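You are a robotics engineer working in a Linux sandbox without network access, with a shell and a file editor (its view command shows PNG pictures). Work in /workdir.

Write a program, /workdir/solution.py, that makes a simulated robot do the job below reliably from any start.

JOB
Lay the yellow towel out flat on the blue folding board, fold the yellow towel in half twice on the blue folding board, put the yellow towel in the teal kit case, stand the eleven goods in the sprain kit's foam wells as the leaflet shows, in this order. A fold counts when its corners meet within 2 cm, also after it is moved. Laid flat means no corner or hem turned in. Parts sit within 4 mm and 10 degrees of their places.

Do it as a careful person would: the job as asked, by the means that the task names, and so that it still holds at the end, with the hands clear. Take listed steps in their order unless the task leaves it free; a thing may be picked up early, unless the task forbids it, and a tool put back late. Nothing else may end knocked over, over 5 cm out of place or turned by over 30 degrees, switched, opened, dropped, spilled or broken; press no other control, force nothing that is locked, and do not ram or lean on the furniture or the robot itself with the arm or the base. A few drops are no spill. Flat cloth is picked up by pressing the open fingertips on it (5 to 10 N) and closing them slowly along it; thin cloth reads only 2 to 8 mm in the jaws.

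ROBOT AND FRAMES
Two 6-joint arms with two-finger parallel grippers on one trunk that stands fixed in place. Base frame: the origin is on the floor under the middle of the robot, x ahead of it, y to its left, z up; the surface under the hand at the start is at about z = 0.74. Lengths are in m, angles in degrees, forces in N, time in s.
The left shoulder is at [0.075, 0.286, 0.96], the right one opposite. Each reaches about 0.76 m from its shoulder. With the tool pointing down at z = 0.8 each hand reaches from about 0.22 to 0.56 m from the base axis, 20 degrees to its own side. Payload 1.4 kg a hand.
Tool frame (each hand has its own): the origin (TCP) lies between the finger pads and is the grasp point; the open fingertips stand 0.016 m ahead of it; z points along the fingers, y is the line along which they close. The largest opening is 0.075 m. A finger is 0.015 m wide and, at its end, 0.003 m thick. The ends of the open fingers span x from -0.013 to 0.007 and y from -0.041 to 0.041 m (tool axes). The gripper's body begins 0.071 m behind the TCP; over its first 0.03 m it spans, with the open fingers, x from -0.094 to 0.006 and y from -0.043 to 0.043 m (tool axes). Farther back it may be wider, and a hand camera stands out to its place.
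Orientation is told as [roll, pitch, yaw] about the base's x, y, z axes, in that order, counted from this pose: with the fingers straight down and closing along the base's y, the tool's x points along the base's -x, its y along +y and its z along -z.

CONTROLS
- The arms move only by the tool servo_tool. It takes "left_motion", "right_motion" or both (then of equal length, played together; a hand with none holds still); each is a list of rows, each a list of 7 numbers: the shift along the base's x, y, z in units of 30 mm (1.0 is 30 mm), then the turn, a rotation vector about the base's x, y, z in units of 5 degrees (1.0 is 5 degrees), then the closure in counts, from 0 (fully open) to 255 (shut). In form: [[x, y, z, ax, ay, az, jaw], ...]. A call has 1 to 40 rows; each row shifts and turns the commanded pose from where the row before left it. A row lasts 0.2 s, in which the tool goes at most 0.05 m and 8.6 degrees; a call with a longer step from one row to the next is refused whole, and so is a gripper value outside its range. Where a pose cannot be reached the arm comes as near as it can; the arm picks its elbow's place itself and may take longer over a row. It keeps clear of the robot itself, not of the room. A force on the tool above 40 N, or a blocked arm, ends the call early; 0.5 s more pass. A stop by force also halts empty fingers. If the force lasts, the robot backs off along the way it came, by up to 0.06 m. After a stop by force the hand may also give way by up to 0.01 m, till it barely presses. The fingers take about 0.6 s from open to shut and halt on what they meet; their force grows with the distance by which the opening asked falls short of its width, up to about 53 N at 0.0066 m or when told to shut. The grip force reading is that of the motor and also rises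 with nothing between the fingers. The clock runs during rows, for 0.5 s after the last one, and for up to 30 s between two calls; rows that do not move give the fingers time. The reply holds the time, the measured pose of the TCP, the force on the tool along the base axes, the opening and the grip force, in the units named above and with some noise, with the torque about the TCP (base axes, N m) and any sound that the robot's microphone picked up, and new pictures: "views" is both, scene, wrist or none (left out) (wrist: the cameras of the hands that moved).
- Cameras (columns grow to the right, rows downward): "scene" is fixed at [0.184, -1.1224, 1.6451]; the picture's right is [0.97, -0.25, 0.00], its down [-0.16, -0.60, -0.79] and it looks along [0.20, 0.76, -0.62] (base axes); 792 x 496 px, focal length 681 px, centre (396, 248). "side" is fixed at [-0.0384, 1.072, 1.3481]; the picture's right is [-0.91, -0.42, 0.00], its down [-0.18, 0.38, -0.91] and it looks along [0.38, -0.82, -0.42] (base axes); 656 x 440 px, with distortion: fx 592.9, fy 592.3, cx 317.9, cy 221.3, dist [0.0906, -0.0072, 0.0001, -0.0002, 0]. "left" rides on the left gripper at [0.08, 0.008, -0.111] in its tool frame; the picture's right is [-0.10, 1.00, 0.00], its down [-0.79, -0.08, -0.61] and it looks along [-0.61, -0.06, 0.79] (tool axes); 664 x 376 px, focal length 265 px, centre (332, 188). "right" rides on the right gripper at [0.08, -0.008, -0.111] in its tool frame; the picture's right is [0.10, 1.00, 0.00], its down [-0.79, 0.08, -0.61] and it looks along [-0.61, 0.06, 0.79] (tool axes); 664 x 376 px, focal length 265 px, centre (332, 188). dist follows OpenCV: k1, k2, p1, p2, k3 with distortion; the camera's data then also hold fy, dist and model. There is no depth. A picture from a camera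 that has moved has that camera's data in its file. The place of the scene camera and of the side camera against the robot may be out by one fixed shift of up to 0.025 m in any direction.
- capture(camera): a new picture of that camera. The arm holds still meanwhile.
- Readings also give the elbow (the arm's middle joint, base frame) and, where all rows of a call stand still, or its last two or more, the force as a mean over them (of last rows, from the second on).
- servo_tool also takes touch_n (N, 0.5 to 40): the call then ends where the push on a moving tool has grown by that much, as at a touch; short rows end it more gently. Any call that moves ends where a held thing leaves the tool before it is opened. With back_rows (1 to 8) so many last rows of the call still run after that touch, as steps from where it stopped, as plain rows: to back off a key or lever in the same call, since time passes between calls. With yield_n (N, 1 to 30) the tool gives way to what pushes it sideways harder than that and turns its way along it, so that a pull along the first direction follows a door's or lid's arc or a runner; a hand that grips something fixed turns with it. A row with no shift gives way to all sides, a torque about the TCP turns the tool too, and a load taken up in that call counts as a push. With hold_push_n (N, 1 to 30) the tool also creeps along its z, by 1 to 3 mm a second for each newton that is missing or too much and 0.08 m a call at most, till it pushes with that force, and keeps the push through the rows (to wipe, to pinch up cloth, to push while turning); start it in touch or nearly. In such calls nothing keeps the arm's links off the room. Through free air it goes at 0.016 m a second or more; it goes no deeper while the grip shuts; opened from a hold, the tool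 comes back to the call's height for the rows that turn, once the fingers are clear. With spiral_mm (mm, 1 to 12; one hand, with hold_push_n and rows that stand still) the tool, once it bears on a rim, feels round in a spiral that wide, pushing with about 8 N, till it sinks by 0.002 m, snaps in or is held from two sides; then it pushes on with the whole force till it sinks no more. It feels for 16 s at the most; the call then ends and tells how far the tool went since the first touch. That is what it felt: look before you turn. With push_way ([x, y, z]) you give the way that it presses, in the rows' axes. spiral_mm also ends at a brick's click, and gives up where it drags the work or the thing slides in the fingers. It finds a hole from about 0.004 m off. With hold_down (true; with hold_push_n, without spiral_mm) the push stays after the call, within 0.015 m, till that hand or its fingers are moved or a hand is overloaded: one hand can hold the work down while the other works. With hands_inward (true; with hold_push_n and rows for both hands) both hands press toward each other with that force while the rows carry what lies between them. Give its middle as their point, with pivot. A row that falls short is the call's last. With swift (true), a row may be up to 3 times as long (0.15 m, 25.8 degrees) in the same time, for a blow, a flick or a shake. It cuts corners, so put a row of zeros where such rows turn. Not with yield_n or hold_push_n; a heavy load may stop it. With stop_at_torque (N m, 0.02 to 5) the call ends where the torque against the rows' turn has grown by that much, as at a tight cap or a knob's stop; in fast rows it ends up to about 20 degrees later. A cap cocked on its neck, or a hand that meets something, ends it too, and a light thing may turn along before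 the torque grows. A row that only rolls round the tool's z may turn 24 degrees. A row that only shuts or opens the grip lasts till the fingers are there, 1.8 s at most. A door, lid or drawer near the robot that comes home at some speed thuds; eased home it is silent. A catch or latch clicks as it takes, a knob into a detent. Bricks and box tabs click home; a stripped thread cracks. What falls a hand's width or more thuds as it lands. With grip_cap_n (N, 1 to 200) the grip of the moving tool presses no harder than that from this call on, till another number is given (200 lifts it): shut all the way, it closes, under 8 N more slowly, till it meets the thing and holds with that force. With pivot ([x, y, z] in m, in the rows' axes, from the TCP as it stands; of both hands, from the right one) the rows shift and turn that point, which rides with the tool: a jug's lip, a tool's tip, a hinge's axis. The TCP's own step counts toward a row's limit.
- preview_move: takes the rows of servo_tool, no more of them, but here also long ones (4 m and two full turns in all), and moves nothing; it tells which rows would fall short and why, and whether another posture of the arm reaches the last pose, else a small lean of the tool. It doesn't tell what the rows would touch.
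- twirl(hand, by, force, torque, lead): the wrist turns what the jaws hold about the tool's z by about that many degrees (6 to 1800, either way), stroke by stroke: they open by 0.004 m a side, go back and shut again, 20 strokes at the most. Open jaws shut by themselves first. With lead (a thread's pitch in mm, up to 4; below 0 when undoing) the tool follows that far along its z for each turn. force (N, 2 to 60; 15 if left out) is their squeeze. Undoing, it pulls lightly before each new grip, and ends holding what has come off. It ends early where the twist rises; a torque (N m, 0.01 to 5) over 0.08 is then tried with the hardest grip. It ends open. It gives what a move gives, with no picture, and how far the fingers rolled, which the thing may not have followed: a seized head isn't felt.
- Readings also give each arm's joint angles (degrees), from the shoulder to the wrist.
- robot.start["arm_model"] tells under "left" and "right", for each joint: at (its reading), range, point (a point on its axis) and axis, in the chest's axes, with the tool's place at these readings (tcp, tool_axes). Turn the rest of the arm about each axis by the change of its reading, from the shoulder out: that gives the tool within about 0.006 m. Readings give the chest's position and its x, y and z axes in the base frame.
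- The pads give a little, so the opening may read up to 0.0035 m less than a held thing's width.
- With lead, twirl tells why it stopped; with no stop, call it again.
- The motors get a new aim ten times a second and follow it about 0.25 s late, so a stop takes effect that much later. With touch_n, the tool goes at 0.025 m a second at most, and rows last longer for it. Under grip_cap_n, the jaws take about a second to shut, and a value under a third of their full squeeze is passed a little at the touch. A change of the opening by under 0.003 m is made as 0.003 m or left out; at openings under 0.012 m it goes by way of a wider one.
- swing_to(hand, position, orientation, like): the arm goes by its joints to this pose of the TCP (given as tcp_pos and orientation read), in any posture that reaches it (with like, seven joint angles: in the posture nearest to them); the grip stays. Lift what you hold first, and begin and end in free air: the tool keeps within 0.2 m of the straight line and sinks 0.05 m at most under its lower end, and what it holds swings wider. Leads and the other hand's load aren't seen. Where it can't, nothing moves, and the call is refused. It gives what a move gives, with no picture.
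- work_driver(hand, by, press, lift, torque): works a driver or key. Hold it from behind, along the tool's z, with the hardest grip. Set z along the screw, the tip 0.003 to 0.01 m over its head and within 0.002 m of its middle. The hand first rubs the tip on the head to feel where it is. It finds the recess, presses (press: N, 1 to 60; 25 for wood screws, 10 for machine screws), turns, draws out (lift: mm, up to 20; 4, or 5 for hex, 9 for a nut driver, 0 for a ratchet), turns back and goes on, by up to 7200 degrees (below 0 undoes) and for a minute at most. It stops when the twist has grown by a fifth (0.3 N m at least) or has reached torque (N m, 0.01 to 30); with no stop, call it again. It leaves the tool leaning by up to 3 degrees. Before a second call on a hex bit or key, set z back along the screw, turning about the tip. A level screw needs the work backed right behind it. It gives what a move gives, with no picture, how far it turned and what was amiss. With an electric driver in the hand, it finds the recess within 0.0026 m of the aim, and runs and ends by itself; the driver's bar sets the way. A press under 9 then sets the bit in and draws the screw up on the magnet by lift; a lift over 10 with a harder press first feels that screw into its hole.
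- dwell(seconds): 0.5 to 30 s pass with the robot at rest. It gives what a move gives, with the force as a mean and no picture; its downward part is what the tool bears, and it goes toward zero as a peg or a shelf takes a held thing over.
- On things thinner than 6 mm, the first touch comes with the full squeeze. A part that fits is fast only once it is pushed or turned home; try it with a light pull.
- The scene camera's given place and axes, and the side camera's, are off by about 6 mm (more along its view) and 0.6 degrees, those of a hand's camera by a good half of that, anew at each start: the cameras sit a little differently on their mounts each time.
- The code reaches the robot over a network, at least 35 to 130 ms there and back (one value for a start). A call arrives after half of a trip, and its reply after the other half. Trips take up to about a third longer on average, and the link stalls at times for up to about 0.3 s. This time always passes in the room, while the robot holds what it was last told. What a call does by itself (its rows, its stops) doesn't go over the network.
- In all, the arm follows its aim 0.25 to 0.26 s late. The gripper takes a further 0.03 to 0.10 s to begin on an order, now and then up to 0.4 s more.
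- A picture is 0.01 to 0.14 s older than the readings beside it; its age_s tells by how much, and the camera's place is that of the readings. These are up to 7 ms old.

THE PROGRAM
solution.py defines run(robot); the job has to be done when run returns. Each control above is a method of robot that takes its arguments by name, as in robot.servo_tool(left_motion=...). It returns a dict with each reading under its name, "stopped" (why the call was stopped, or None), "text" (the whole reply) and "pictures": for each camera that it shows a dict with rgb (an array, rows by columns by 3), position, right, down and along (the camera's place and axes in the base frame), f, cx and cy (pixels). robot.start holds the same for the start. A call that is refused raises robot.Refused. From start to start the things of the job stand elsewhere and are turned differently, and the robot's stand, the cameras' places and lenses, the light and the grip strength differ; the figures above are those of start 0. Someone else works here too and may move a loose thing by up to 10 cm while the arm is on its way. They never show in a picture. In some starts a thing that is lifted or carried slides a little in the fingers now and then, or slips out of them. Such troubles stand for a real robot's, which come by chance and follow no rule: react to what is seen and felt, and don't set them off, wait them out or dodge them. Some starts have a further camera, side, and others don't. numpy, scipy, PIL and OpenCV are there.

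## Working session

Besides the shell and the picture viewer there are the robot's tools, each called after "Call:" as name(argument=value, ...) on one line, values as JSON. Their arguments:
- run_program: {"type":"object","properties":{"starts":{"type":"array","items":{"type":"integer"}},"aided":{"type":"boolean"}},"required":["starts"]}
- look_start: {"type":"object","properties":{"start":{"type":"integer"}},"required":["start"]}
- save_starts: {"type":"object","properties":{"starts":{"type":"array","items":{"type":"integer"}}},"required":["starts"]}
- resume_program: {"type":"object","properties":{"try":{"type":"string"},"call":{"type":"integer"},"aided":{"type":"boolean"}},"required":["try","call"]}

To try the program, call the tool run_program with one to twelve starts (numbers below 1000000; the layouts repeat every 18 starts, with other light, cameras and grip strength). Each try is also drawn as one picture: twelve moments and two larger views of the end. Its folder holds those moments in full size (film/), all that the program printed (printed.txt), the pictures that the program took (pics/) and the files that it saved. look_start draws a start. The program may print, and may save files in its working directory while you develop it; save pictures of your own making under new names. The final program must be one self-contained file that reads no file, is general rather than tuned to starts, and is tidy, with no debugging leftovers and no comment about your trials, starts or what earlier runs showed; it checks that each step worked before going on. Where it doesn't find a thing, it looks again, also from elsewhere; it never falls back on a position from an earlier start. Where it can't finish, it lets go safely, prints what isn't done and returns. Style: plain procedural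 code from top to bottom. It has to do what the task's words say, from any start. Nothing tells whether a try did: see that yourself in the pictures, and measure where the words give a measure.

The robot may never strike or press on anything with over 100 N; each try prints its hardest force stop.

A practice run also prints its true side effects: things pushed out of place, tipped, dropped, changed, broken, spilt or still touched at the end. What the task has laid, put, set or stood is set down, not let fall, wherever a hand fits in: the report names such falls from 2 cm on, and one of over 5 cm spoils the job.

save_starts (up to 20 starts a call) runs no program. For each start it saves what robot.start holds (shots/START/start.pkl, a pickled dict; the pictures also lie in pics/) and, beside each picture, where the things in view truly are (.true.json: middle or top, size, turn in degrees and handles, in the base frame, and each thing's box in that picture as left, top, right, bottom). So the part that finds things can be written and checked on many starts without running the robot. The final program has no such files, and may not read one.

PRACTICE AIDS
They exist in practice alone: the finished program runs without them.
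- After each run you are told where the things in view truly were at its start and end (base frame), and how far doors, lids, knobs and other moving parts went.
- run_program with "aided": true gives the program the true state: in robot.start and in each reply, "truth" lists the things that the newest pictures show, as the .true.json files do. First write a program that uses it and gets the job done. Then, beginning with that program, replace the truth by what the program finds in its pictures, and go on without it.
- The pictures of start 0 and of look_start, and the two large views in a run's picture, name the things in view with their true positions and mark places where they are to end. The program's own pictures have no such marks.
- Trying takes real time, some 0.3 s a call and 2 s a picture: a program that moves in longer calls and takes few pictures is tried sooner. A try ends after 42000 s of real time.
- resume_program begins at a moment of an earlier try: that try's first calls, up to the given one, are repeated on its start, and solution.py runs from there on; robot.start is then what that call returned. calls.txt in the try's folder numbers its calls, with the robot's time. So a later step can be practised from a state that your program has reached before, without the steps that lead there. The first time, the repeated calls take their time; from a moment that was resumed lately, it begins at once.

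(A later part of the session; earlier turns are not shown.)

```bash
cd /workdir; cat src/a_core.py src/b_sight.py
```

```text
"""Flatten and fold the towel, put it in the sprain kit's case, and stand the goods in their wells.

Lengths are in metres and angles in radians. A pose is a pair (position, rotation matrix) in the base frame.
"""
from functools import cache
from types import SimpleNamespace

import cv2
import numpy as np
from scipy import ndimage
from scipy.optimize import least_squares
from scipy.spatial.transform import Rotation

DEG = np.pi / 180
UP = np.array([0.0, 0.0, 1.0])
HANDS = ("left", "right")
SIDE = {"left": 1, "right": -1}
OTHER = {"left": "right", "right": "left"}

# The arms and their hands.
SHOULDER_UP = 0.0409
SHOULDER = np.array([0.02, 0.0, 0.0])
UPPER_ARM = np.array([0.0, 0.0, 0.264])
FOREARM = np.array([0.245, 0.0, 0.06])
WRIST = np.array([0.074, 0.0, 0.0])
HAND = np.array([0.1663, 0.0, -0.044])
STRAIGHT = -np.arctan2(FOREARM[0], FOREARM[2])
TOOL_AXES = np.array([[0.0, 0.0, 1.0], [0.0, 1.0, 0.0], [-1.0, 0.0, 0.0]])
POINTING_DOWN = np.diag([-1.0, 1.0, -1.0])
FINGERTIPS = np.array([0.004, 0.0, 0.016])
OPEN = 0.075
JOINT_FRICTION = np.array([0.3, 1.7, 1.05, 1.35, 1.05, 1.15]) * DEG
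STIFFNESS = np.array([80, 80, 80, 20, 20, 20])
BEAM_MIDDLE, BEAM_HALF = np.array([0.04, 0.0, 0.82]), np.array([0.122, 0.435, 0.034])
HOME = np.array([0, 15, 0, 72, 0, 0]) * DEG

# The table, the board and the case. The case's x runs from the towel's bay to the foam.
TABLE_Z = 0.74
BOARD_HALF, BOARD_Z = np.array([0.1883, 0.2083]), 0.746
CASE_HALF, RIM_Z, FOAM_Z, FLOOR_Z = np.array([0.168, 0.110]), 0.763, 0.7575, 0.744
BAY_MIDDLE, BAY_HALF = np.array([-0.0625, 0.0]), np.array([0.102, 0.106])
WELL_PLAY = 0.001

# Half the width (and half the depth, for the box) and the height of each kind of goods.
GOODS = {
    "bandage": (0.021, 0.050),
    "jar": (0.0195, 0.041),
    "can": (0.0175, 0.090),
    "roll": (0.021, 0.025),
    "box": (0.011, 0.055),
    "vial": (0.008, 0.052),
}
BOX_HALF = np.array([0.020, 0.011])

# The leaflet's plan, in its order: which kind goes where in the case.
WELLS = [
    ("bandage", (0.135, 0.0795)), ("bandage", (0.135, 0.0265)),
    ("jar", (0.135, -0.0787)), ("can", (0.135, -0.0265)),
    ("roll", (0.076, 0.0795)), ("roll", (0.076, 0.0265)),
    ("box", (0.076, -0.0177)),
    ("vial", (0.0911, -0.0568)), ("vial", (0.0911, -0.0878)),
    ("vial", (0.0611, -0.0568)), ("vial", (0.0611, -0.0878)),
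]

S = SimpleNamespace()


class Stuck(Exception):
    """A step cannot be finished."""


class Missed(Exception):
    """A grip did not take, or did not hold."""


# ---------------------------------------------------------------------------------------------- geometry

def rotation(axis, angle):
    """Rotation matrices about the x, y or z axis."""
    i, j = (axis + 1) % 3, (axis + 2) % 3
    m = np.zeros(np.shape(angle) + (3, 3))
    m[..., axis, axis] = 1
    m[..., i, i] = m[..., j, j] = np.cos(angle)
    m[..., j, i] = np.sin(angle)
    m[..., i, j] = -m[..., j, i]
    return m


def rot_x(a):
    return rotation(0, a)


def rot_y(a):
    return rotation(1, a)


def rot_z(a):
    return rotation(2, a)


def turned(axes, v):
    return (axes @ np.asarray(v, float)[..., None])[..., 0]


def stack(*parts):
    return np.stack(np.broadcast_arrays(*parts), -1)


def combinations(*options):
    return [grid.ravel() for grid in np.meshgrid(*options, indexing="ij")]


def turn_of(vector):
    return cv2.Rodrigues(np.asarray(vector, float))[0]


def vector_of(turn):
    return Rotation.from_matrix(turn).as_rotvec()


def wrap(a, period=2 * np.pi):
    return (a + period / 2) % period - period / 2


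def norm(v):
    return np.linalg.norm(v, axis=-1)


def unit(v):
    return v / (norm(v)[..., None] + 1e-12)


def heading_of(v):
    return np.arctan2(v[..., 1], v[..., 0])


def direction(a):
    return np.stack([np.cos(a), np.sin(a)], -1)


def at_height(xy, z):
    xy = np.asarray(xy, float)[..., :2]
    return np.concatenate([xy, np.broadcast_to(z, xy.shape[:-1])[..., None]], -1)


def from_frame(frame, xy):
    """Points given in a level frame (x, y, yaw), in the base frame."""
    return np.asarray(xy)[..., :2] @ rot_z(frame[2])[:2, :2].T + frame[:2]


def to_frame(frame, xy):
    return (np.asarray(xy)[..., :2] - frame[:2]) @ rot_z(frame[2])[:2, :2]


def outside_box(xy, half):
    """Signed distance from a centred rectangle or box."""
    d = np.abs(xy) - half
    return norm(np.maximum(d, 0)) + np.minimum(d.max(-1), 0)


def attitude(heading, tilt):
    """Tool axes that close on a level line across `heading`, the fingers leaning that way by `tilt`."""
    return rot_z(heading) @ rot_y(-tilt) @ POINTING_DOWN


def blend(a, b, share):
    return a[0] + (b[0] - a[0]) * share, turn_of(vector_of(b[1] @ a[1].T) * share) @ a[1]


# -------------------------------------------------------------------------------------------- kinematics

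def arm_points(hand, q):
    """The elbow, the two wrist joints and the TCP, with the tool's axes, for one set of joint angles or many."""
    swing, pitches = rot_z(q[..., 0]), np.cumsum(q[..., 1:4], -1)
    upper, fore, wrist = (swing @ rot_y(pitches[..., i]) for i in range(3))
    tool = wrist @ rot_z(q[..., 4]) @ rot_x(q[..., 5])
    elbow = S.base[hand] + swing @ SHOULDER + upper @ UPPER_ARM
    joint = elbow + fore @ FOREARM
    centre = joint + wrist @ WRIST
    return elbow, joint, centre, centre + tool @ HAND, tool @ TOOL_AXES


def forward(hand, q):
    return arm_points(hand, q)[3:]


def inverse(hand, pose):
    """The joint angles for one pose or many; the elbow comes out straight where it is too far."""
    tool = pose[1] @ TOOL_AXES.T
    centre = pose[0] - S.base[hand] - tool @ HAND
    swing = heading_of(centre)
    m = rot_z(-swing) @ tool
    pitch, yaw = np.arctan2(-m[..., 2, 0], m[..., 0, 0]), np.arcsin(np.clip(m[..., 1, 0], -1, 1))
    roll = np.arctan2(-m[..., 1, 2], m[..., 1, 1])
    out = norm(centre[..., :2]) - SHOULDER[0] - WRIST[0] * np.cos(pitch)
    up = centre[..., 2] + WRIST[0] * np.sin(pitch)
    a, b = norm(UPPER_ARM), norm(FOREARM)
    bend = np.arccos(np.clip((out ** 2 + up ** 2 - a ** 2 - b ** 2) / (2 * a * b), -1, 1))
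    shoulder = np.arctan2(out, up) - np.arctan2(b * np.sin(bend), a + b * np.cos(bend))
    elbow = bend + STRAIGHT
    return stack(swing, shoulder, elbow, pitch - shoulder - elbow, yaw, roll)


def jacobian(hand, q):
    places = forward(hand, q + np.vstack([np.zeros(6), 1e-6 * np.eye(6)]))[0]
    return (places[1:] - places[0]).T / 1e-6


def joints_for(hand, pose):
    """The motor angles that put the real tool at a pose."""
    part = S.x[PART[hand]]
    q = inverse(hand, (pose[0] - part[SHIFT], pose[1]))
    return q - joint_errors(part, q, S.play[hand]) - S.slack[hand]


def room_of(hand, q):
    """How far the joints stay from their ends and the elbow from being stretched."""
    low, high = S.limits[hand]
    return np.minimum(np.minimum(q - low, high - q).min(-1), 0.36 * (q[..., 2] - STRAIGHT - 11 * DEG))


def tool_pose(hand):
    return real_pose(hand, S.x[PART[hand]], S.q[hand], S.play[hand], S.slack[hand])


def bearing(hand, xy):
    return heading_of(np.asarray(xy)[..., :2] - S.base[hand][:2])


def opening(hand):
    return S.reply[hand + "_gripper_width"]


def read_pose(reply, hand):
    turn = Rotation.from_euler("xyz", reply[hand + "_orientation"], degrees=True).as_matrix()
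    return np.array(reply[hand + "_tcp_pos"]), turn @ POINTING_DOWN


def take_readings(reply):
    S.reply = reply
    S.q = {hand: inverse(hand, read_pose(reply, hand)) for hand in HANDS}


def set_up(robot):
    S.__dict__.clear()
    S.robot, S.base, S.limits, S.play, S.jaw, S.aim, S.friction, S.doubt = robot, {}, {}, {}, {}, {}, {}, {}
    for hand in HANDS:
        model = robot.start["arm_model"][hand]
        S.base[hand] = np.round(robot.start["chest position"], 3) + model["point"][0] + SHOULDER_UP * UP
        ends = (np.delete(model["range"], 2, 0).T - [0, 0, 90, 0, 90, 0]) * DEG
        S.limits[hand] = np.sort(ends * [-SIDE[hand], 1, 1, 1, SIDE[hand], -SIDE[hand]], 0)
        S.play[hand], S.jaw[hand], S.aim[hand] = np.zeros(6), OPEN, read_pose(robot.start, hand)
        S.friction[hand] = JOINT_FRICTION.copy()
        S.doubt[hand] = np.eye(2) * (0.2 * JOINT_FRICTION[:, None, None]) ** 2
    take_readings(robot.start)


# ---------------------------------------------------------------------------------------------- pictures

def sample(image, uv):
    """Bilinear values of an image at pixel positions."""
    flat = (uv.reshape(-1, 2) - 0.5).clip(-9, 9999).astype(np.float32)
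    count = len(flat)
    grid = np.resize(flat, (count // 512 + 1, 512, 2)) if count else np.zeros((1, 1, 2), np.float32)
    values = cv2.remap(image.astype(np.float32, copy=False), grid, None, cv2.INTER_LINEAR,
                       borderMode=cv2.BORDER_REPLICATE)
    return values.reshape(-1, *image.shape[2:])[:count].reshape(uv.shape[:-1] + image.shape[2:])


def project(view, points):
    local = (points - view.pose[0]) @ view.pose[1]
    return view.centre + view.f * local[..., :2] / np.maximum(local[..., 2:], 1e-3)


def rays(view, uv):
    return at_height((uv - view.centre) / view.f, 1.0) @ view.pose[1].T


def on_level(view, uv, z):
    """Where the rays through these pixels meet a height."""
    ray = rays(view, uv)
    return view.pose[0] + ray * ((z - view.pose[0][2]) / np.minimum(ray[..., 2], -1e-3))[..., None]


def in_sight(view, uv):
    """Which pixel positions lie in the picture and are not hidden by the camera's own hand."""
    inside = (uv > 1).all(-1) & (uv < 2 * view.centre - 1).all(-1)
    return inside & (sample(view.hidden, uv) == 0)


def behind_beam(camera, points):
    """Which points the robot's own beam hides from a camera's place."""
    low, high = ((BEAM_MIDDLE + side * BEAM_HALF - camera) / (points - camera + 1e-9) for side in (-1, 1))
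    return np.maximum(np.minimum(low, high).max(-1), 0) < np.minimum(np.maximum(low, high).min(-1), 1)


def pixels_of(mask):
    return np.argwhere(mask)[:, ::-1] + 0.5


def grow(mask, pixels):
    disc = cv2.getStructuringElement(cv2.MORPH_ELLIPSE, (2 * abs(pixels) + 1,) * 2)
    return (cv2.dilate if pixels > 0 else cv2.erode)(mask.astype(np.uint8), disc) > 0


def table_colour(view):
    """The colour of the bare table top in a picture."""
    uv = np.mgrid[2:2 * view.centre[0]:4, 2:2 * view.centre[1]:4].reshape(2, -1).T
    xy = on_level(view, uv, TABLE_Z)[:, :2]
    rgb = sample(view.rgb, uv[outside_box(xy - [0.5, 0], [0.3, 0.6]) < 0]) + 2
    rgb = rgb[(np.abs(np.log(rgb / rgb[:, 1:2]) - [0, 0, -0.1]) < [0.16, 1, 0.2]).all(1)]
    if len(rgb) < 50:
        return None
    return np.median(rgb[rgb[:, 1] >= np.percentile(rgb[:, 1], 75)], 0)


def hand_outline(hand, width):
    """The part of a wrist picture that the hand hides at an opening."""
    camera = SimpleNamespace(pose=camera_mount(hand, S.x), f=S.lens[hand][0], centre=S.lens[hand][1])
    mask = np.zeros((2 * camera.centre[::-1]).astype(int), np.uint8)
    parts = [(FINGER + [0, width / 2, 0]) * [1, side, 1] for side in (1, -1)] + [PALM]
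    for part in parts:
        for first in range(0, len(part) - 4, 4):
            cv2.fillConvexPoly(mask, cv2.convexHull(project(camera, part[first:first + 8]).astype(np.int32)), 1)
    return grow(mask, 4 if hand in S.fingers_seen else 12).astype(np.float32)


def paint(view):
    """Sort a view's pixels by their colours."""
    red, green, blue = np.moveaxis(view.shade, 2, 0)
    view.warm, view.cool, view.light = np.log(red / green), np.log(blue / green), green
    warm, cool = view.warm, view.cool
    view.blue = (cool > 0.27) & (warm > -0.33) & (warm < 0) & (green > 0.15) & (green < 0.7)
    view.teal = (warm < -0.3) & (cool > 0.04) & (cool < 0.3) & (green > 0.2)
    view.yellow = (cool < -0.25) & (warm > -0.06) & (warm < 0.2) & (green > 0.1)
    view.bare = (np.abs(warm - 0.02) < 0.13) & (cool > -0.25) & (cool < 0.09) & (green > 0.33)
    view.pale = (np.abs(warm) < 0.12) & (np.abs(cool) < 0.16) & (green > 0.55)
    view.foamy, view.likeness = np.minimum(1.3 * red - 0.3 * green, 0.5), {}


def make_view(camera, picture):
    """A picture with its camera's pose and its colours taken against the table's."""
    view = SimpleNamespace(camera=camera, f=picture["f"], centre=np.array([picture["cx"], picture["cy"]]))
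    view.rgb = picture["rgb"].astype(np.float32)
    if camera in HANDS:
        place, axes = given_pose(picture)
        axes = axes @ S.mount[camera][1].T
        view.q, view.play = inverse(camera, (place - axes @ S.mount[camera][0], axes)), S.play[camera].copy()
        view.hidden = hand_outline(camera, opening(camera))
    else:
        view.hidden = np.zeros(view.rgb.shape[:2], np.float32)
    view.slack = np.zeros(SLACK.size)
    view.pose = camera_pose(view, S.x, view.slack)
    table = table_colour(view)
    if camera not in S.white:
        S.white[camera] = table if table is not None else np.array([190.0, 190.0, 170.0])
    white = S.white[camera]
    exposure = np.clip(table[1] / white[1], 0.7, 1.4) if table is not None else 1.0
    view.shade = (cv2.GaussianBlur(view.rgb, (0, 0), 0.7) + 2) / (white * exposure).astype(np.float32)
    paint(view)
    if camera in HANDS and camera not in S.fingers_seen and opening(camera) > 0.07:
        see_fingers(view)
        view.pose = camera_pose(view, S.x, view.slack)
    uv = np.mgrid[2:2 * view.centre[0]:4, 2:2 * view.centre[1]:4].T
    beam = grow(behind_beam(view.pose[0], view.pose[0] + 2 * rays(view, uv)), 1).astype(np.float32)
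    view.hidden = np.maximum(view.hidden, cv2.resize(beam, view.hidden.shape[::-1]))
    return view


def level_grid(middle, half, step):
    """Points of a level grid; rows run along x and columns along y."""
    x, y = (np.arange(-h, h + step / 2, step) for h in np.broadcast_to(half, 2))
    return np.stack(np.meshgrid(x, y, indexing="ij"), -1) + np.asarray(middle)[:2]


# ------------------------------------------------------------------------------------------- calibration
# One Kalman filter holds the places of the board and the case, each arm's joint errors and camera mount,
# and the scene camera's error. Every picture of the board's or the case's edges refines it.

BOARD, CASE = slice(0, 3), slice(3, 6)
PART = {"left": slice(6, 28), "right": slice(28, 50), "scene": slice(50, 56)}
OFFSET, BACKLASH, DROOP, SHIFT = slice(0, 6), slice(6, 12), 12, slice(13, 16)
MOUNT_TURN, MOUNT_SHIFT = slice(16, 19), slice(19, 22)
ARM_MEAN = np.r_[np.zeros(6), np.array([-0.05, -0.05, 0, -0.2, -0.15, -0.25, 0.6]) * DEG, np.zeros(9)]
ARM_SPREAD = np.r_[np.array([0.7, 0.7, 0.7, 3.5, 2.5, 4, 0.1, 0.1, 0.15, 0.2, 0.2, 0.2, 0.5]) * DEG,
                   [0.005] * 3, [0.45 * DEG] * 3, [0.004] * 3]
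SCENE_SPREAD = np.r_[[0.7 * DEG] * 3, [0.016] * 3]
SLACK = np.r_[np.array([0.1, 0.12, 0.15, 0.25, 0.25, 0.25]) * DEG, [0.0007] * 3]
FINGER = np.array([[x, y, z] for z, low, thick in ((0.016, -0.006, 0.003), (-0.013, -0.026, 0.011),
                                                   (-0.04, -0.07, 0.026), (-0.062, -0.094, 0.028))
< truncated lines 391-431 >
...space(-extent, extent, count)[:, None]
    normals = np.array([[1, 0], [-1, 0], [0, 1], [0, -1]])
    points = [middle + (normal + along * normal[::-1]) * half for normal in normals]
    return np.vstack(points), np.repeat(normals, count, 0)


def well_edges(kind, middle):
    if kind == "box":
        return rectangle_edges(middle, BOX_HALF + WELL_PLAY, 5, 0.7)
    count = 14 if kind == "vial" else 24
    normals = direction(np.arange(count) * 2 * np.pi / count)
    return middle + normals * (GOODS[kind][0] + WELL_PLAY), normals


def picture_normals(view, points, normals):
    """Pixel positions of points on level edges, and the edges' outward normals in the picture."""
    uv = project(view, points)
    along = unit(project(view, points + 0.001 * np.cross(UP, normals)) - uv)
    across = np.stack([along[:, 1], -along[:, 0]], 1)
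    return uv, across * np.sign(((project(view, points + 0.001 * normals) - uv) * across).sum(1))[:, None]


def edge_facing(view, points, normals):
    """Above zero where a level edge's normal points away from the camera."""
    sight = points - view.pose[0]
    return (sight[:, :2] * normals[:, :2]).sum(1) / np.abs(sight[:, 2])


def find_rise(profiles, steps):
    """Place and size of the steepest rise in each profile."""
    slope = profiles[:, 2:] - profiles[:, :-2]
    best, rows = slope[:, 1:-1].argmax(1) + 1, np.arange(len(slope))
    before, peak, after = slope[rows, best - 1], slope[rows, best], slope[rows, best + 1]
    shift = np.clip((before - after) / (2 * (before - 2 * peak + after) - 1e-9), -1, 1)
    return steps[best + 1] + shift * (steps[1] - steps[0]), peak


def outline_matches(view, frame, x, reach):
    """Pixels where the board's or the case's colour meets the table, each with the nearest model point."""
    half, top, colour = (BOARD_HALF, BOARD_Z, view.blue) if frame is BOARD else (CASE_HALF, RIM_Z, view.teal)
    table = grow(grow(view.bare, -2), 2)
    patches = ndimage.label(~table & (view.hidden == 0))[0]
    within = project(view, at_height(from_frame(x[frame], level_grid((0, 0), 0.8 * half, 0.02)), top))
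    within = within[in_sight(view, within) & (sample(colour, within) > 0.5)].astype(int)
    counts = np.bincount(patches[within[:, 1], within[:, 0]], minlength=patches.max() + 1)
    colour = colour & (counts > 0.15 * len(within))[patches]
    border = grow(grow(colour, -1) if frame is BOARD else colour, 3) & ~table & grow(table, 1)
    uv = pixels_of(border & (view.hidden == 0))
    local = to_frame(x[frame], on_level(view, uv, top))
    keep = np.flatnonzero(np.abs(outside_box(local, half)) < reach)
    keep = keep[::len(keep) // 120 + 1]
    uv, local = uv[keep], local[keep]
    side = np.eye(2)[(np.abs(local) - half).argmax(1)]
    normals = side * np.sign(local)
    local = local * (1 - side) + normals * half
    normals = at_height(normals, 0.0) @ rot_z(x[frame][2]).T
    points = at_height(from_frame(x[frame], local), top)
    points[edge_facing(view, points, normals) < 0, 2] = TABLE_Z + 0.001
    return at_height(local, points[:, 2]), uv, picture_normals(view, points, normals)[1], len(uv)


def rim_matches(view, frame, x, reach):
    """The sharp edges near the board's outline, or near the far side of the case's rim."""
    half, top = (BOARD_HALF, BOARD_Z) if frame is BOARD else (CASE_HALF, RIM_Z)
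    local, normals = rectangle_edges(0, half, *((30, 0.96) if frame is BOARD else (16, 0.85)))
    normals = at_height(normals, 0.0) @ rot_z(x[frame][2]).T
    points = at_height(from_frame(x[frame], local), top)
    near = edge_facing(view, points, normals) < 0.03
    points[near, 2] = TABLE_Z + 0.001
    uv, across = picture_normals(view, points, normals)
    steps = np.arange(-reach - 1.5, reach + 1.6, 0.5)
    lines = uv[:, None] + steps[:, None] * across[:, None]
    usable = in_sight(view, lines).all(1) & (sample(view.covered, uv) == 0) & ~(near & (frame is CASE))
    usable &= (sample(view.yellow, lines).max(1) == 0) & (sample(view.pale, lines[:, -1]) > 0.5)
    usable &= sample(view.pale, lines[:, 0]) < 0.5
    offset, size = find_rise(sample(view.shade[..., 0], lines), steps)
    good = usable & (size > 0.05) & (np.abs(offset) < reach)
    return at_height(local, points[:, 2])[good], (uv + across * offset[:, None])[good], across[good], usable.sum()


def well_matches(view, frame, x, reach, slide=0):
    """The edges of the empty wells, after sliding their pattern by up to `slide` pixels to its best fit."""
    parts = [well_edges(*WELLS[i]) for i in range(len(WELLS)) if i not in S.filled or len(S.filled) == len(WELLS)]
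    local, normals = (np.vstack(p) for p in zip(*parts))
    points = at_height(from_frame(x[frame], local), FOAM_Z)
    uv, across = picture_normals(view, points, at_height(normals, 0.0) @ rot_z(x[frame][2]).T)
    clear = sample(view.covered, uv) == 0
    if slide:
        spots = uv[clear] + level_grid((0, 0), slide, 1.5).reshape(-1, 1, 2)
        rise = sample(view.foamy, spots + 2.5 * across[clear]) - sample(view.foamy, spots - 2.5 * across[clear])
        votes = (np.clip(rise, -0.1, 0.1) * in_sight(view, spots)).sum(1)
        uv = uv + level_grid((0, 0), slide, 1.5).reshape(-1, 2)[votes.argmax()]
    steps = np.arange(-reach - 1.5, reach + 1.6, 0.5)
    lines = uv[:, None] + steps[:, None] * across[:, None]
    profiles = sample(view.foamy, lines)
    usable = clear & in_sight(view, lines).all(1) & (sample(view.yellow, lines).max(1) == 0)
    offset, size = find_rise(profiles, steps)
    good = usable & (size > 0.02) & (np.abs(offset) < reach)
    return at_height(local, FOAM_Z)[good], (uv + across * offset[:, None])[good], across[good], usable.sum()


def silhouette(view, good):
    """The pixels that a good covers, or would cover if nothing stood before it."""
    points = good.foot + outline_points(good.kind) @ good.axes.T
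    mask = np.zeros(view.rgb.shape[:2], np.uint8)
    if ((points - view.pose[0]) @ view.pose[1][:, 2]).min() > 0.01:
        cv2.fillConvexPoly(mask, cv2.convexHull((16 * project(view, points) - 8).astype(np.int32)), 1, shift=4)
    return mask > 0


def edge_rows(view, frame, x, matches):
    """Pixel misfits of matched edge points, with their slopes by the thing's place and the camera's motion."""
    local, uv, across, _ = matches
    points = at_height(from_frame(x[frame], local), local[:, 2])
    seen = project(view, points)
    depth = (points - view.pose[0]) @ view.pose[1][:, 2]
    slope = np.c_[across * view.f, -(across * (seen - view.centre)).sum(1)] @ view.pose[1].T / depth[:, None]
    by_place = np.c_[slope[:, :2], np.cross(points - at_height(x[frame], 0.0), slope)[:, 2]]
    by_camera = -np.c_[np.cross(points - view.pose[0], slope), slope]
    return ((seen - uv) * across).sum(1), by_place, by_camera


def camera_slopes(view, z):
    """How the camera turns and shifts with each entry of the state and the slack."""
    size = len(S.x)
    slopes = np.zeros((6, len(z)))
    for i in [*range(size)[PART[view.camera]], *range(size, len(z))]:
        nudged = z + 1e-5 * (np.arange(len(z)) == i)
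        place, axes = camera_pose(view, nudged[:size], nudged[size:])
        turn = axes @ view.pose[1].T
        slopes[:, i] = np.r_[turn[2, 1], turn[0, 2], turn[1, 0], place - view.pose[0]] / 1e-5
    return slopes


def fit_view(view, stages, case_spread, looseness):
    """Fit the state to a picture; gives the new state, its information and the share of edges that agree."""
    size = len(S.x)
    spread = S.cov.copy()
    spread[CASE, CASE] += np.diag(np.square([case_spread, case_spread, 5 * case_spread]))
    prior = np.diag(np.r_[np.zeros(size), (SLACK * looseness) ** -2.0])
    prior[:size, :size] = np.linalg.inv(spread)
    start = np.r_[S.x, np.zeros(SLACK.size)]
    z = start.copy()
    view.pose = camera_pose(view, z[:size], z[size:])
    for noise, searches in stages:
        matches = [(frame, search(view, frame, z, *limits)) for search, frame, *limits in searches]
        slopes = camera_slopes(view, z)
        for _ in range(3):
            information, pull, agree = prior.copy(), prior @ (start - z), []
            for frame, found in matches:
                misfit, by_place, by_camera = edge_rows(view, frame, z, found)
                rows = by_camera @ slopes
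                rows[:, frame] = by_place
                weight = 1 / (1 + (misfit / noise) ** 2) / (2.5 * noise) ** 2
                information += rows.T * weight @ rows
                pull -= rows.T @ (weight * misfit)
                agree.append(((np.abs(misfit) < 0.8).sum(), found[3]))
            z = z + np.linalg.solve(information, pull)
            view.pose = camera_pose(view, z[:size], z[size:])
    return z, information, np.array(agree), (z - start) @ prior @ (z - start)


def outline_stage(reach, noise):
    return noise, [(outline_matches, frame, reach) for frame in (BOARD, CASE)]


def edge_stage(reach, noise, slide=0):
    return noise, [(rim_matches, BOARD, reach), (rim_matches, CASE, reach), (well_matches, CASE, reach, slide)]


FINE_FIT = [edge_stage(4, 1.5, 9), edge_stage(3, 1), edge_stage(2.5, 0.5), edge_stage(2, 0.4)]
NEAR_FIT = [outline_stage(0.03, 6), outline_stage(0.015, 2), edge_stage(4, 2, 15)] + FINE_FIT
WIDE_FIT = [outline_stage(0.09, 25), outline_stage(0.06, 12), outline_stage(0.04, 6)] + NEAR_FIT


def locate(view):
    """Refine the view's pose and the calibration by the edges in it; tells whether they agreed."""
    size = len(S.x)
    view.located = view.case_seen = False
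    view.covered = grow(sum((silhouette(view, good) for good in S.goods), view.hidden) > 0, 5).astype(np.float32)
    tries = [(FINE_FIT, 0.0002, 1)] * (view.camera in S.known)
    tries += [(WIDE_FIT, 0.0002, 1), (NEAR_FIT, 0.003, 1), (WIDE_FIT, 0.03, 1), (WIDE_FIT, 0.0002, 12)]
    for stages, case_spread, looseness in tries:
        z, information, agree, surprise = fit_view(view, stages, case_spread, looseness)
        if agree[:, 0].sum() >= 25 and (agree[:, 0] >= 0.65 * agree[:, 1] - 8).all() and surprise < 45:
            S.x, S.cov = z[:size], np.linalg.inv(information)[:size, :size]
            view.slack, view.located, view.case_seen = z[size:], True, agree[1:, 0].sum() >= 30
            S.known.add(view.camera)
            break
    view.pose = camera_pose(view, S.x, view.slack)
    return view.located


def finger_pixels(view, x):
    """Points on the fingertips' outlines in a wrist picture, with their outward normals."""
    camera = SimpleNamespace(pose=camera_mount(view.camera, x), f=view.f, centre=view.centre)
    points, normals = [], []
    for side in (1, -1):
        for a, b in project(camera, (FINGER_EDGES + [0, opening(view.camera) / 2, 0]) * [1, side, 1]):
            points.append(np.linspace(a, b, 6))
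            normals.append(np.tile(side * unit(b - a)[::-1] * [1, -1], (6, 1)))
    return np.vstack(points), np.vstack(normals)


def see_fingers(view):
    """Refine a hand camera's mount by where the empty fingers show in its picture."""
    bright = np.log(np.minimum(view.shade.max(2), 0.5))
    uv, across = finger_pixels(view, S.x)
    slides = level_grid((0, 0), 15, 1.0).reshape(-1, 1, 2)
    rise = sample(bright, uv + slides + 2 * across) - sample(bright, uv + slides - 2 * across)
    steps = np.arange(-5, 5.1, 0.5)
    uv = uv + slides[np.clip(rise, -0.3, 0.3).sum(1).argmax()]
    offset, size = find_rise(sample(view.shade.max(2), uv[:, None] + steps[:, None] * across[:, None]), steps)
    seen, good = uv + across * offset[:, None], (size > 0.015) & (np.abs(offset) < 3.5)
    slopes = [finger_pixels(view, S.x + 1e-5 * nudge)[0] for nudge in np.eye(len(S.x))[PART[view.camera]][-6:]]
    uv = finger_pixels(view, S.x)[0]
    rows = np.zeros((len(uv), len(S.x)))
    rows[:, PART[view.camera]][:, -6:] = ((np.array(slopes) - uv) * across).sum(2).T / 1e-5
    misfit, weight = ((seen - uv) * across).sum(1), good / 1.2 ** 2
    for _ in range(4):
        cov = np.linalg.inv(np.linalg.inv(S.cov) + rows.T * weight @ rows)
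        change = cov @ rows.T @ (weight * misfit)
        left = misfit - rows @ change
        weight = good / (1 + (left / 0.5) ** 2) / 1.2 ** 2
    if ((np.abs(left) < 0.8) & good).reshape(6, 6).mean(1).min() > 0.6:
        S.x, S.cov = S.x + change, cov
        S.fingers_seen.add(view.camera)
        view.hidden = hand_outline(view.camera, opening(view.camera))


def rough_place(views, half, top, colour, yaws):
    """Slide the outline of the board or the case over the colours seen on the table."""
    step = 0.01
    grid = level_grid((0.5, 0), (0.6, 0.9), step)
    own, bare, dark = np.zeros((3,) + grid.shape[:2], np.float32)
    for view in views:
        uv = project(view, at_height(grid, top))
        own += sample(getattr(view, colour), uv) * in_sight(view, uv)
        bare += sample(view.pale, uv) * in_sight(view, uv)
        dark += sample((view.light < 0.5) & ~view.blue & ~view.teal & ~view.yellow, uv) * in_sight(view, uv)
        bare += sample(view.blue & (colour != "blue"), uv) * in_sight(view, uv)
    best = (-np.inf,)
    for yaw in yaws:
        local = to_frame(np.array([0, 0, yaw]), level_grid((0, 0), 0.32, step))
        distance = outside_box(local, half)
        inside, around = distance < 0, (distance >= 0) & (distance < 0.04)
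        foam = inside & (local[..., 0] > BAY_MIDDLE[0] + BAY_HALF[0]) & (colour == "teal")
        score = cv2.filter2D(own, -1, (inside - 0.7 * foam - around).astype(np.float32))
        score += cv2.filter2D(bare, -1, (0.3 * around - inside).astype(np.float32))
        score += cv2.filter2D(dark, -1, 0.4 * foam.astype(np.float32))
        cell = np.unravel_index(score.argmax(), score.shape)
        best = max(best, (score[cell], *grid[cell], yaw))
    if best[0] < 100:
        raise Stuck("the board or the case is not to be seen")
    return np.array(best[1:])


def begin_calibration(pictures):
    S.mount, S.lens, S.white, S.known, S.fingers_seen, S.filled = {}, {}, {}, set(), set(), set()
    S.slack, S.goods, S.held = {hand: np.zeros(6) for hand in HANDS}, [], None
    for camera in PART:
        picture = pictures[camera]
        place, axes = given_pose(picture)
        tcp, tool = read_pose(S.reply, camera) if camera in HANDS else (np.zeros(3), np.eye(3))
        S.mount[camera] = tool.T @ (place - tcp), tool.T @ axes
        S.lens[camera] = picture["f"], np.array([picture["cx"], picture["cy"]])
    S.x = np.r_[np.zeros(6), ARM_MEAN, ARM_MEAN, np.zeros(6)]
    root = np.diag(np.r_[[0.05, 0.05, 0.15] * 2, ARM_SPREAD, ARM_SPREAD, SCENE_SPREAD])
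    for hand in HANDS:
        root[PART[hand], PART[hand]][SHIFT, OFFSET] = -jacobian(hand, HOME) * ARM_SPREAD[OFFSET]
    S.cov = root @ root.T
    views = [make_view(camera, pictures[camera]) for camera in ("scene", "left", "right")]
    S.x[BOARD] = rough_place(views, BOARD_HALF, BOARD_Z, "blue", np.arange(-40, 41, 5) * DEG)
    S.x[CASE] = rough_place(views, CASE_HALF, FOAM_Z, "teal", np.arange(-180, 180, 5) * DEG)
    for view in views:
        locate(view)
    return views
```

```bash
cd /workdir; cat src/c_move.py
```

```text
# ------------------------------------------------------------------------------------------------ motion
# The joints stick, so each one is aimed ahead of its goal by its friction. A small filter for each joint
# keeps track of that friction and of where the motors are aimed.

def jaw_count(width):
    return float(np.clip(255 * (1 - width / OPEN), 0, 255))


def rows_for(hand, path, widths, push):
    """Rows that lead the motors along a path of joint angles, and how far each joint last turns one way."""
    q, friction, rows, run = S.q[hand], S.friction[hand], [], np.zeros(6)
    give = push @ jacobian(hand, q) / STIFFNESS
    play = np.clip((inverse(hand, S.aim[hand]) - q) / friction, -1, 1)
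    beyond = inverse(hand, S.aim[hand]) - q - play * friction
    for goal, width in zip(path, widths):
        play = np.clip(play + (goal - q) / (0.06 * DEG), -1, 1)
        run = np.where(run * (goal - q) >= 0, run, 0) + goal - q
        beyond = np.where(goal == q, beyond, give)
        q, last, S.aim[hand] = goal, S.aim[hand], forward(hand, goal + friction * play + beyond)
        turn = vector_of(S.aim[hand][1] @ last[1].T)
        rows.append([*(S.aim[hand][0] - last[0]) / 0.03, *turn / (5 * DEG), jaw_count(width)])
    return np.array(rows), run


def learn_friction(hand, run, travel):
    aim, ways = inverse(hand, S.aim[hand]), np.sign(run)
    for j in np.flatnonzero(np.abs(run) > 0.3 * DEG):
        change = min(travel[j] / (15 * DEG), 1) + 0.05
        doubt = S.doubt[hand][j] + np.diag([1, 0.2]) * change * (0.2 * JOINT_FRICTION[j]) ** 2
        slope = np.array([1, ways[j]])
        gain = doubt @ slope / (slope @ doubt @ slope + (0.04 * DEG + 0.07 * JOINT_FRICTION[j]) ** 2)
        surprise = aim[j] - S.q[hand][j] - ways[j] * S.friction[hand][j]
        change = np.clip(gain[1] * surprise, -0.15 * JOINT_FRICTION[j], 0.15 * JOINT_FRICTION[j])
        S.friction[hand][j] = np.clip(S.friction[hand][j] + change, 0.5 * JOINT_FRICTION[j], 1.5 * JOINT_FRICTION[j])
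        S.doubt[hand][j] = doubt - np.outer(gain, slope @ doubt)
        aim[j] -= gain[0] * surprise
    S.aim[hand] = forward(hand, aim)


def split_rows(rows):
    """The same motion, with every row that is too long for one step cut into parts."""
    sizes = np.max([np.maximum(norm(r[:, :3]) / 1.6, norm(r[:, 3:6]) / 1.65) for r in rows.values()], 0)
    parts = np.maximum(np.ceil(sizes), 1).astype(int)
    return {hand: np.repeat(r / np.c_[np.tile(parts[:, None], 6), np.ones(len(r))], parts, 0)
            for hand, r in rows.items()}


def send(rows, **options):
    """Play rows for one hand or both; tells whether they ran to their end."""
    rows = split_rows(rows)
    for first in range(0, len(next(iter(rows.values()))), 40):
        motions = {hand + "_motion": r[first:first + 40].tolist() for hand, r in rows.items()}
        take_readings(S.robot.servo_tool(**motions, **options))
        if S.reply["stopped"] or "out of reach" in S.reply["text"]:
            return False
    return True


def follow(paths, widths=None, free=True, pushes=None, **options):
    """Move one hand or both along paths of joint angles, with the openings and pushes that go with them."""
    rows, runs, before = {}, {}, S.q
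    for hand, path in paths.items():
        width = np.broadcast_to((widths or {}).get(hand, S.jaw[hand]), len(path))
        rows[hand], runs[hand] = rows_for(hand, path, width, pushes[hand] if pushes else np.zeros(3))
        S.jaw[hand] = width[-1]
    done = send(rows, **options)
    for hand, run in runs.items():
        S.play[hand] = np.where(np.abs(run) > 0.3 * DEG, np.sign(run), S.play[hand])
        if not done:
            S.aim[hand] = forward(hand, S.q[hand] + (0 if S.reply["stopped"] else S.friction[hand] * S.play[hand]))
        if not done or "hold_push_n" in options:
            S.doubt[hand][:, 0, 0] += (2 * DEG) ** 2
        elif free and not pushes:
            learn_friction(hand, run, np.abs(S.q[hand] - before[hand]))
    return done


def pursue(paths, widths=None, **options):
    """Follow paths to their ends, going on where an arm only lags, and swerving where it comes too near the robot."""
    paths = {hand: np.array(path) for hand, path in paths.items()}
    widths = {hand: np.broadcast_to((widths or {}).get(hand, S.jaw[hand]), len(path)) for hand, path in paths.items()}
    for _ in range(5):
        if follow(paths, widths, **options):
            return True
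        stop = S.reply["stopped"]
        if stop and "blocked" not in stop and "left the tool" not in stop:
            break
        if any(S.jaw[hand] == 0 and opening(hand) < 0.001 for hand in paths):
            break
        reached = sum(norm(path - S.q[hand]) for hand, path in paths.items()).argmin() + (not stop)
        if not stop and all(norm(forward(hand, path[-1])[0] - forward(hand, S.q[hand])[0]) < 0.02
                            for hand, path in paths.items()):
            return True
        for hand, path in paths.items():
            paths[hand], widths[hand] = path[min(reached, len(path) - 1):], widths[hand][min(reached, len(path) - 1):]
            if "robot's body" in S.reply["text"]:
                fading = np.maximum(1 - np.arange(len(paths[hand])) / 8, 0)[:, None]
                paths[hand] = paths[hand] + fading * (np.linalg.pinv(jacobian(hand, S.q[hand])) @ [0.012, 0, 0])
    return False


def shares_of(length, stride, ease):
    """How far along a way each row ends; the last rows get shorter when easing out."""
    last = [step for step in (0.002, 0.006, 0.015) if ease and step < stride]
    while sum(last) >= length and last:
        last.pop()
    count = int(np.ceil((length - sum(last)) / stride + 1e-9))
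    return np.cumsum([(length - sum(last)) / count + 1e-9] * count + last[::-1]) / (length + 1e-9 * count)


def way_between(hand, a, b):
    """The length of a move, in which turns of the tool and of the joints count as well."""
    turns = np.abs(joints_for(hand, b) - joints_for(hand, a)) * [0.3, 0.4, 0.35, 0.3, 0.3, 0.3]
    return max(norm(b[0] - a[0]), 0.3 * norm(vector_of(b[1] @ a[1].T)), turns.max())


def paths_through(plans, stride):
    """Joint paths for one hand or both in straight lines through their poses, `stride` at most in each row."""
    now = {hand: tool_pose(hand) for hand in plans}
    paths = {hand: [] for hand in plans}
    legs = list(zip(*plans.values()))
    for poses, leg_stride in zip(legs, np.broadcast_to(stride, len(legs))):
        length = max(way_between(hand, now[hand], pose) for hand, pose in zip(plans, poses))
        for hand, pose in zip(plans, poses):
            shares = shares_of(length, leg_stride, poses is legs[-1])
            paths[hand] += [joints_for(hand, blend(now[hand], pose, share)) for share in shares]
            now[hand] = pose
    return paths


def glide(plans, stride=0.03, widths=None, **options):
    return follow(paths_through(plans, stride), widths, **options)


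def settle(poses, within):
    """Aim again for as long as the hands stand too far beside their poses."""
    for _ in range(3):
        off = {hand: [pose] for hand, pose in poses.items() if norm((pose[0] - tool_pose(hand)[0])[:2]) > within}
        if not off or not glide(off, 0.01):
            break


def swing(poses, widths=None):
    """Move one hand or both through free air, each joint evenly."""
    length = max(way_between(hand, tool_pose(hand), pose) for hand, pose in poses.items())
    shares = shares_of(length, 0.04, True)[:, None]
    return follow({hand: S.q[hand] + (joints_for(hand, pose) - S.q[hand]) * shares
                   for hand, pose in poses.items()}, widths)


def work_jaws(widths, **options):
    """Change the openings row by row while the hands stay where they are."""
    return follow({hand: [S.q[hand]] * len(widths[hand]) for hand in widths}, widths, **options)


def bear_down(hands, force):
    """Aim the motors so that the hands press straight down on what they touch, without sliding."""
    rows = {}
    for hand in hands:
        give = -force * jacobian(hand, S.q[hand])[2] / STIFFNESS + S.friction[hand] * np.eye(6)[1]
        last, S.aim[hand] = S.aim[hand], forward(hand, S.q[hand] + give)
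        step = np.r_[(S.aim[hand][0] - last[0]) / 0.03, vector_of(S.aim[hand][1] @ last[1].T) / (5 * DEG)]
        rows[hand] = np.tile(np.r_[step / 3, jaw_count(S.jaw[hand])], (3, 1))
    send(rows)


def shifted(pose, shift):
    return pose[0] + shift, pose[1]


def look(camera):
    picture = S.robot.capture(camera=camera)["pictures"][camera]
    if camera in HANDS:
        tcp, axes = read_pose(S.reply, camera)
        place, turn = S.mount[camera]
        S.mount[camera] = place + np.clip(axes.T @ (picture["position"] - tcp) - place, -7e-4, 7e-4) / 5, turn
    view = make_view(camera, picture)
    locate(view)
    if camera in HANDS:
        S.slack[camera] = view.slack[:6]
    return view


# ---------------------------------------------------------------------------------------- choosing poses

def strain_of(hand, q):
    """A cost for postures near the joints' ends or with a stretched elbow."""
    room = room_of(hand, q)
    return np.where(room > 1.5 * DEG, np.maximum(1 - room / (14 * DEG), 0) ** 2, np.inf)


def leaning(heading, toward, tilt, roll=0.0):
    """Tool axes that close across `heading`, rolled about it, with the fingers leaning toward another heading."""
    return rot_z(toward) @ rot_y(-tilt) @ rot_z(heading - toward) @ rot_x(roll) @ POINTING_DOWN


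def hand_corners(hand, width):
    """Points that bound a hand and its camera, in the tool's axes, without the fingertips."""
    finger = np.vstack([(FINGER[:8] + FINGER[4:12]) / 2, FINGER[4:]]) + [0, width / 2, 0]
    camera = S.mount[hand][0] + stack(*combinations(*[(-0.012, 0.012)] * 3))
    return np.vstack([finger, finger * [1, -1, 1], PALM, camera])


def furniture_gap(points):
    """The free distance from points down to the board or the case's rim, and ahead to the leaflet."""
    over_case = outside_box(to_frame(S.x[CASE], points), CASE_HALF) < 0.008
    ahead = S.x[BOARD][0] + BOARD_HALF[0] + 0.02 + 0.35 * (points[..., 2] - TABLE_Z) - points[..., 0]
    return np.minimum(points[..., 2] - np.where(over_case, RIM_Z, BOARD_Z), ahead).min(-1)


def easiest(hand, tip, axes, cost, width, other=None):
    """The easiest of these tool axes for having the fingertips at a point; gives the pose and its cost."""
    places = np.broadcast_to(tip - axes @ FINGERTIPS, axes.shape[:-1])
    q = joints_for(hand, (places, axes))
    cost = cost + 2 * strain_of(hand, q)
    best = np.argsort(cost)[:600]
    corners = places[best, None] + hand_corners(hand, width) @ axes[best].transpose(0, 2, 1)
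    if other is not None:
        gap = arm_gap(hand, q[best], other)
        cost[best] += np.where(gap > -0.04, np.minimum(gap / 0.03, 0) ** 2, np.inf)
    cost[best[(furniture_gap(corners) < 0.003) | (body_gap(hand, q[best]) < 0)]] = np.inf
    best = best[cost[best].argmin()]
    return (places[best], axes[best]), cost[best]


def pose_for_tip(hand, tip, heading, roll=0.0, tilt=10 * DEG):
    """The easiest pose with the fingertips at a point, closing about across a heading, and its cost."""
    turns, leans, tilts = combinations(np.arange(-90, 91, 10) * DEG, np.array([-25, 0, 25]) * DEG,
                                       np.arange(-45, 88, 3) * DEG)
    axes = leaning(heading + turns, bearing(hand, tip) + leans, tilts, roll)
    return easiest(hand, tip, axes, turns ** 2 + 0.3 * leans ** 2 + 0.7 * (tilts - tilt) ** 2, 0.03)


def tip_of(hand):
    tcp, axes = tool_pose(hand)
    return tcp + axes @ FINGERTIPS


def heading_now(hand):
    return heading_of(tool_pose(hand)[1][:, 1]) - np.pi / 2


def roll_now(hand):
    return np.arcsin(tool_pose(hand)[1][2, 1])


def sight_error(camera, points):
    """About how far off points on the table come out when seen from a camera's place."""
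    sight = camera - points
    steep = np.maximum(sight[..., 2] / norm(sight), 0.05)
    return np.hypot(0.0045 * norm(sight), 0.004 * np.sqrt(1 - steep ** 2)) / steep


def viewpoint(hand, points, lowest, tried=()):
    """A pose from which a hand's camera sees as many of the points as it can, closely and steeply."""
    middle = (points.min(0) + points.max(0)) / 2
    turns, tilts, distances, columns, rows = combinations(
        np.arange(-90, 91, 22.5) * DEG, np.arange(-24, 66, 8) * DEG, np.geomspace(0.17, 0.6, 9),
        [-0.6, 0, 0.6], [-0.45, -0.2])
    axes = attitude(bearing(hand, middle) + turns, tilts)
    place, turn = camera_mount(hand, S.x)
    cameras = middle - turned(axes @ turn, unit(stack(columns, rows, 1))) * distances[:, None]
    places = cameras - axes @ place
    q = joints_for(hand, (places, axes))
    fit = np.isfinite(strain_of(hand, q)) & (np.minimum(places[:, 2], cameras[:, 2] - 0.02) > lowest)
    fit &= (body_gap(hand, q) > 0.02) & (arm_gap(hand, q, S.q[OTHER[hand]]) > 0)
    fit &= np.all([norm(places - place) > 0.04 for place in tried], 0)
    if not fit.any():
        raise Stuck("there is no place to look from")
    axes, places, cameras, q = axes[fit], places[fit], cameras[fit, None], q[fit]
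    local = (points - cameras) @ axes @ turn
    uv = S.lens[hand][1] + S.lens[hand][0] * local[..., :2] / np.maximum(local[..., 2:], 1e-3)
    hidden = grow(hand_outline(hand, OPEN), 6).astype(np.float32)
    seen = in_sight(SimpleNamespace(centre=S.lens[hand][1], hidden=hidden), uv) & (uv[..., 1] > 10)
    seen &= ~behind_beam(cameras, points)
    errors = np.where(seen, np.minimum(sight_error(cameras, points), 0.009), 0.012).mean(1)
    best = (errors / 0.002 + strain_of(hand, q) + 0.15 * np.abs(q - S.q[hand]).max(1)).argmin()
    return places[best], axes[best]


def arm_balls(hand, q):
    """The centres of balls that roughly cover an arm: its forearm, its wrist, its hand and its camera."""
    elbow, joint, centre, tcp, axes = arm_points(hand, q)
    links = [elbow + (joint - elbow) * share for share in (0, 0.25, 0.5, 0.75, 1)] + [centre]
    parts = [(-0.044, 0, -0.115), (-0.044, 0, -0.06), (-0.01, 0.04, -0.015), (-0.01, -0.04, -0.015), S.mount[hand][0]]
    return np.stack(links + [tcp + axes @ part for part in parts], -2)


def arm_gap(hand, q, other_q):
    """How much closer an arm in these postures may come to the other arm with room to spare."""
    radii = np.array([0.12, 0.12, 0.11, 0.1, 0.1, 0.1, 0.085, 0.085, 0.055, 0.055, 0.045])
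    apart = norm(arm_balls(hand, q)[..., None, :] - arm_balls(OTHER[hand], other_q))
    return (apart - radii - radii[:, None]).min((-1, -2))


def body_gap(hand, q):
    """How much closer a hand in these postures may come to the robot's beam, post and shoulder."""
    centres, radii = arm_balls(hand, q)[..., 5:, :], np.array([0.06, 0.055, 0.068, 0.03, 0.03, 0.042])
    shoulder = centres - S.base[hand]
    shoulder[..., 2] = np.maximum(shoulder[..., 2] - 0.05, 0)
    gaps = [outside_box(centres - BEAM_MIDDLE, BEAM_HALF), norm(centres[..., :2]) - 0.05, norm(shoulder) - 0.056]
    return (np.min(gaps, 0) - radii).min(-1)


def rest_pose(hand):
    heading = 40 * DEG * SIDE[hand]
    return at_height(S.base[hand][:2] + 0.27 * direction(heading), 1.02), attitude(heading, 10 * DEG)


def travel(hand, pose, width=None):
    """Go to a pose through free air, first rising if the hand is low; tells whether it got there."""
    if tool_pose(hand)[0][2] < BOARD_Z + 0.08:
        glide({hand: [shifted(tool_pose(hand), (BOARD_Z + 0.11 - tool_pose(hand)[0][2]) * UP)]})
    return swing({hand: pose}, None if width is None else {hand: width})


def park(hand):
    """Take a hand out of the way, moving the other one first if that hinders it."""
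    if norm(tool_pose(hand)[0] - rest_pose(hand)[0]) > 0.03 and not travel(hand, rest_pose(hand), OPEN):
        for each in (OTHER[hand], hand):
            travel(each, rest_pose(each), OPEN)


def look_at(hand, points, lowest, tried):
    """A picture of some points from a place that has not been tried yet."""
    pose = viewpoint(hand, points, lowest, tried)
    tried.append(pose[0])
    travel(hand, pose, 0 if S.held else OPEN)
    return look(hand)


def patch(middle, half):
    return level_grid(middle, half, np.min(half) / 3).reshape(-1, 2)


def find_case(hand):
    """Make sure of the case's place with a hand's camera."""
    tried = []
    for _ in range(4):
        view = look_at(hand, at_height(from_frame(S.x[CASE], patch((0, 0), CASE_HALF + 0.02)), RIM_Z), 0.93, tried)
        if not view.case_seen:
            views = [view, look("scene")]
            S.x[CASE] = rough_place(views, CASE_HALF, FOAM_Z, "teal", S.x[CASE][2] + np.arange(-60, 61, 5) * DEG)
            S.cov[CASE, CASE] += np.diag([0.02, 0.02, 0.1]) ** 2
            locate(view)
        if view.case_seen:
            return view
    raise Stuck("the case is not to be found")
```

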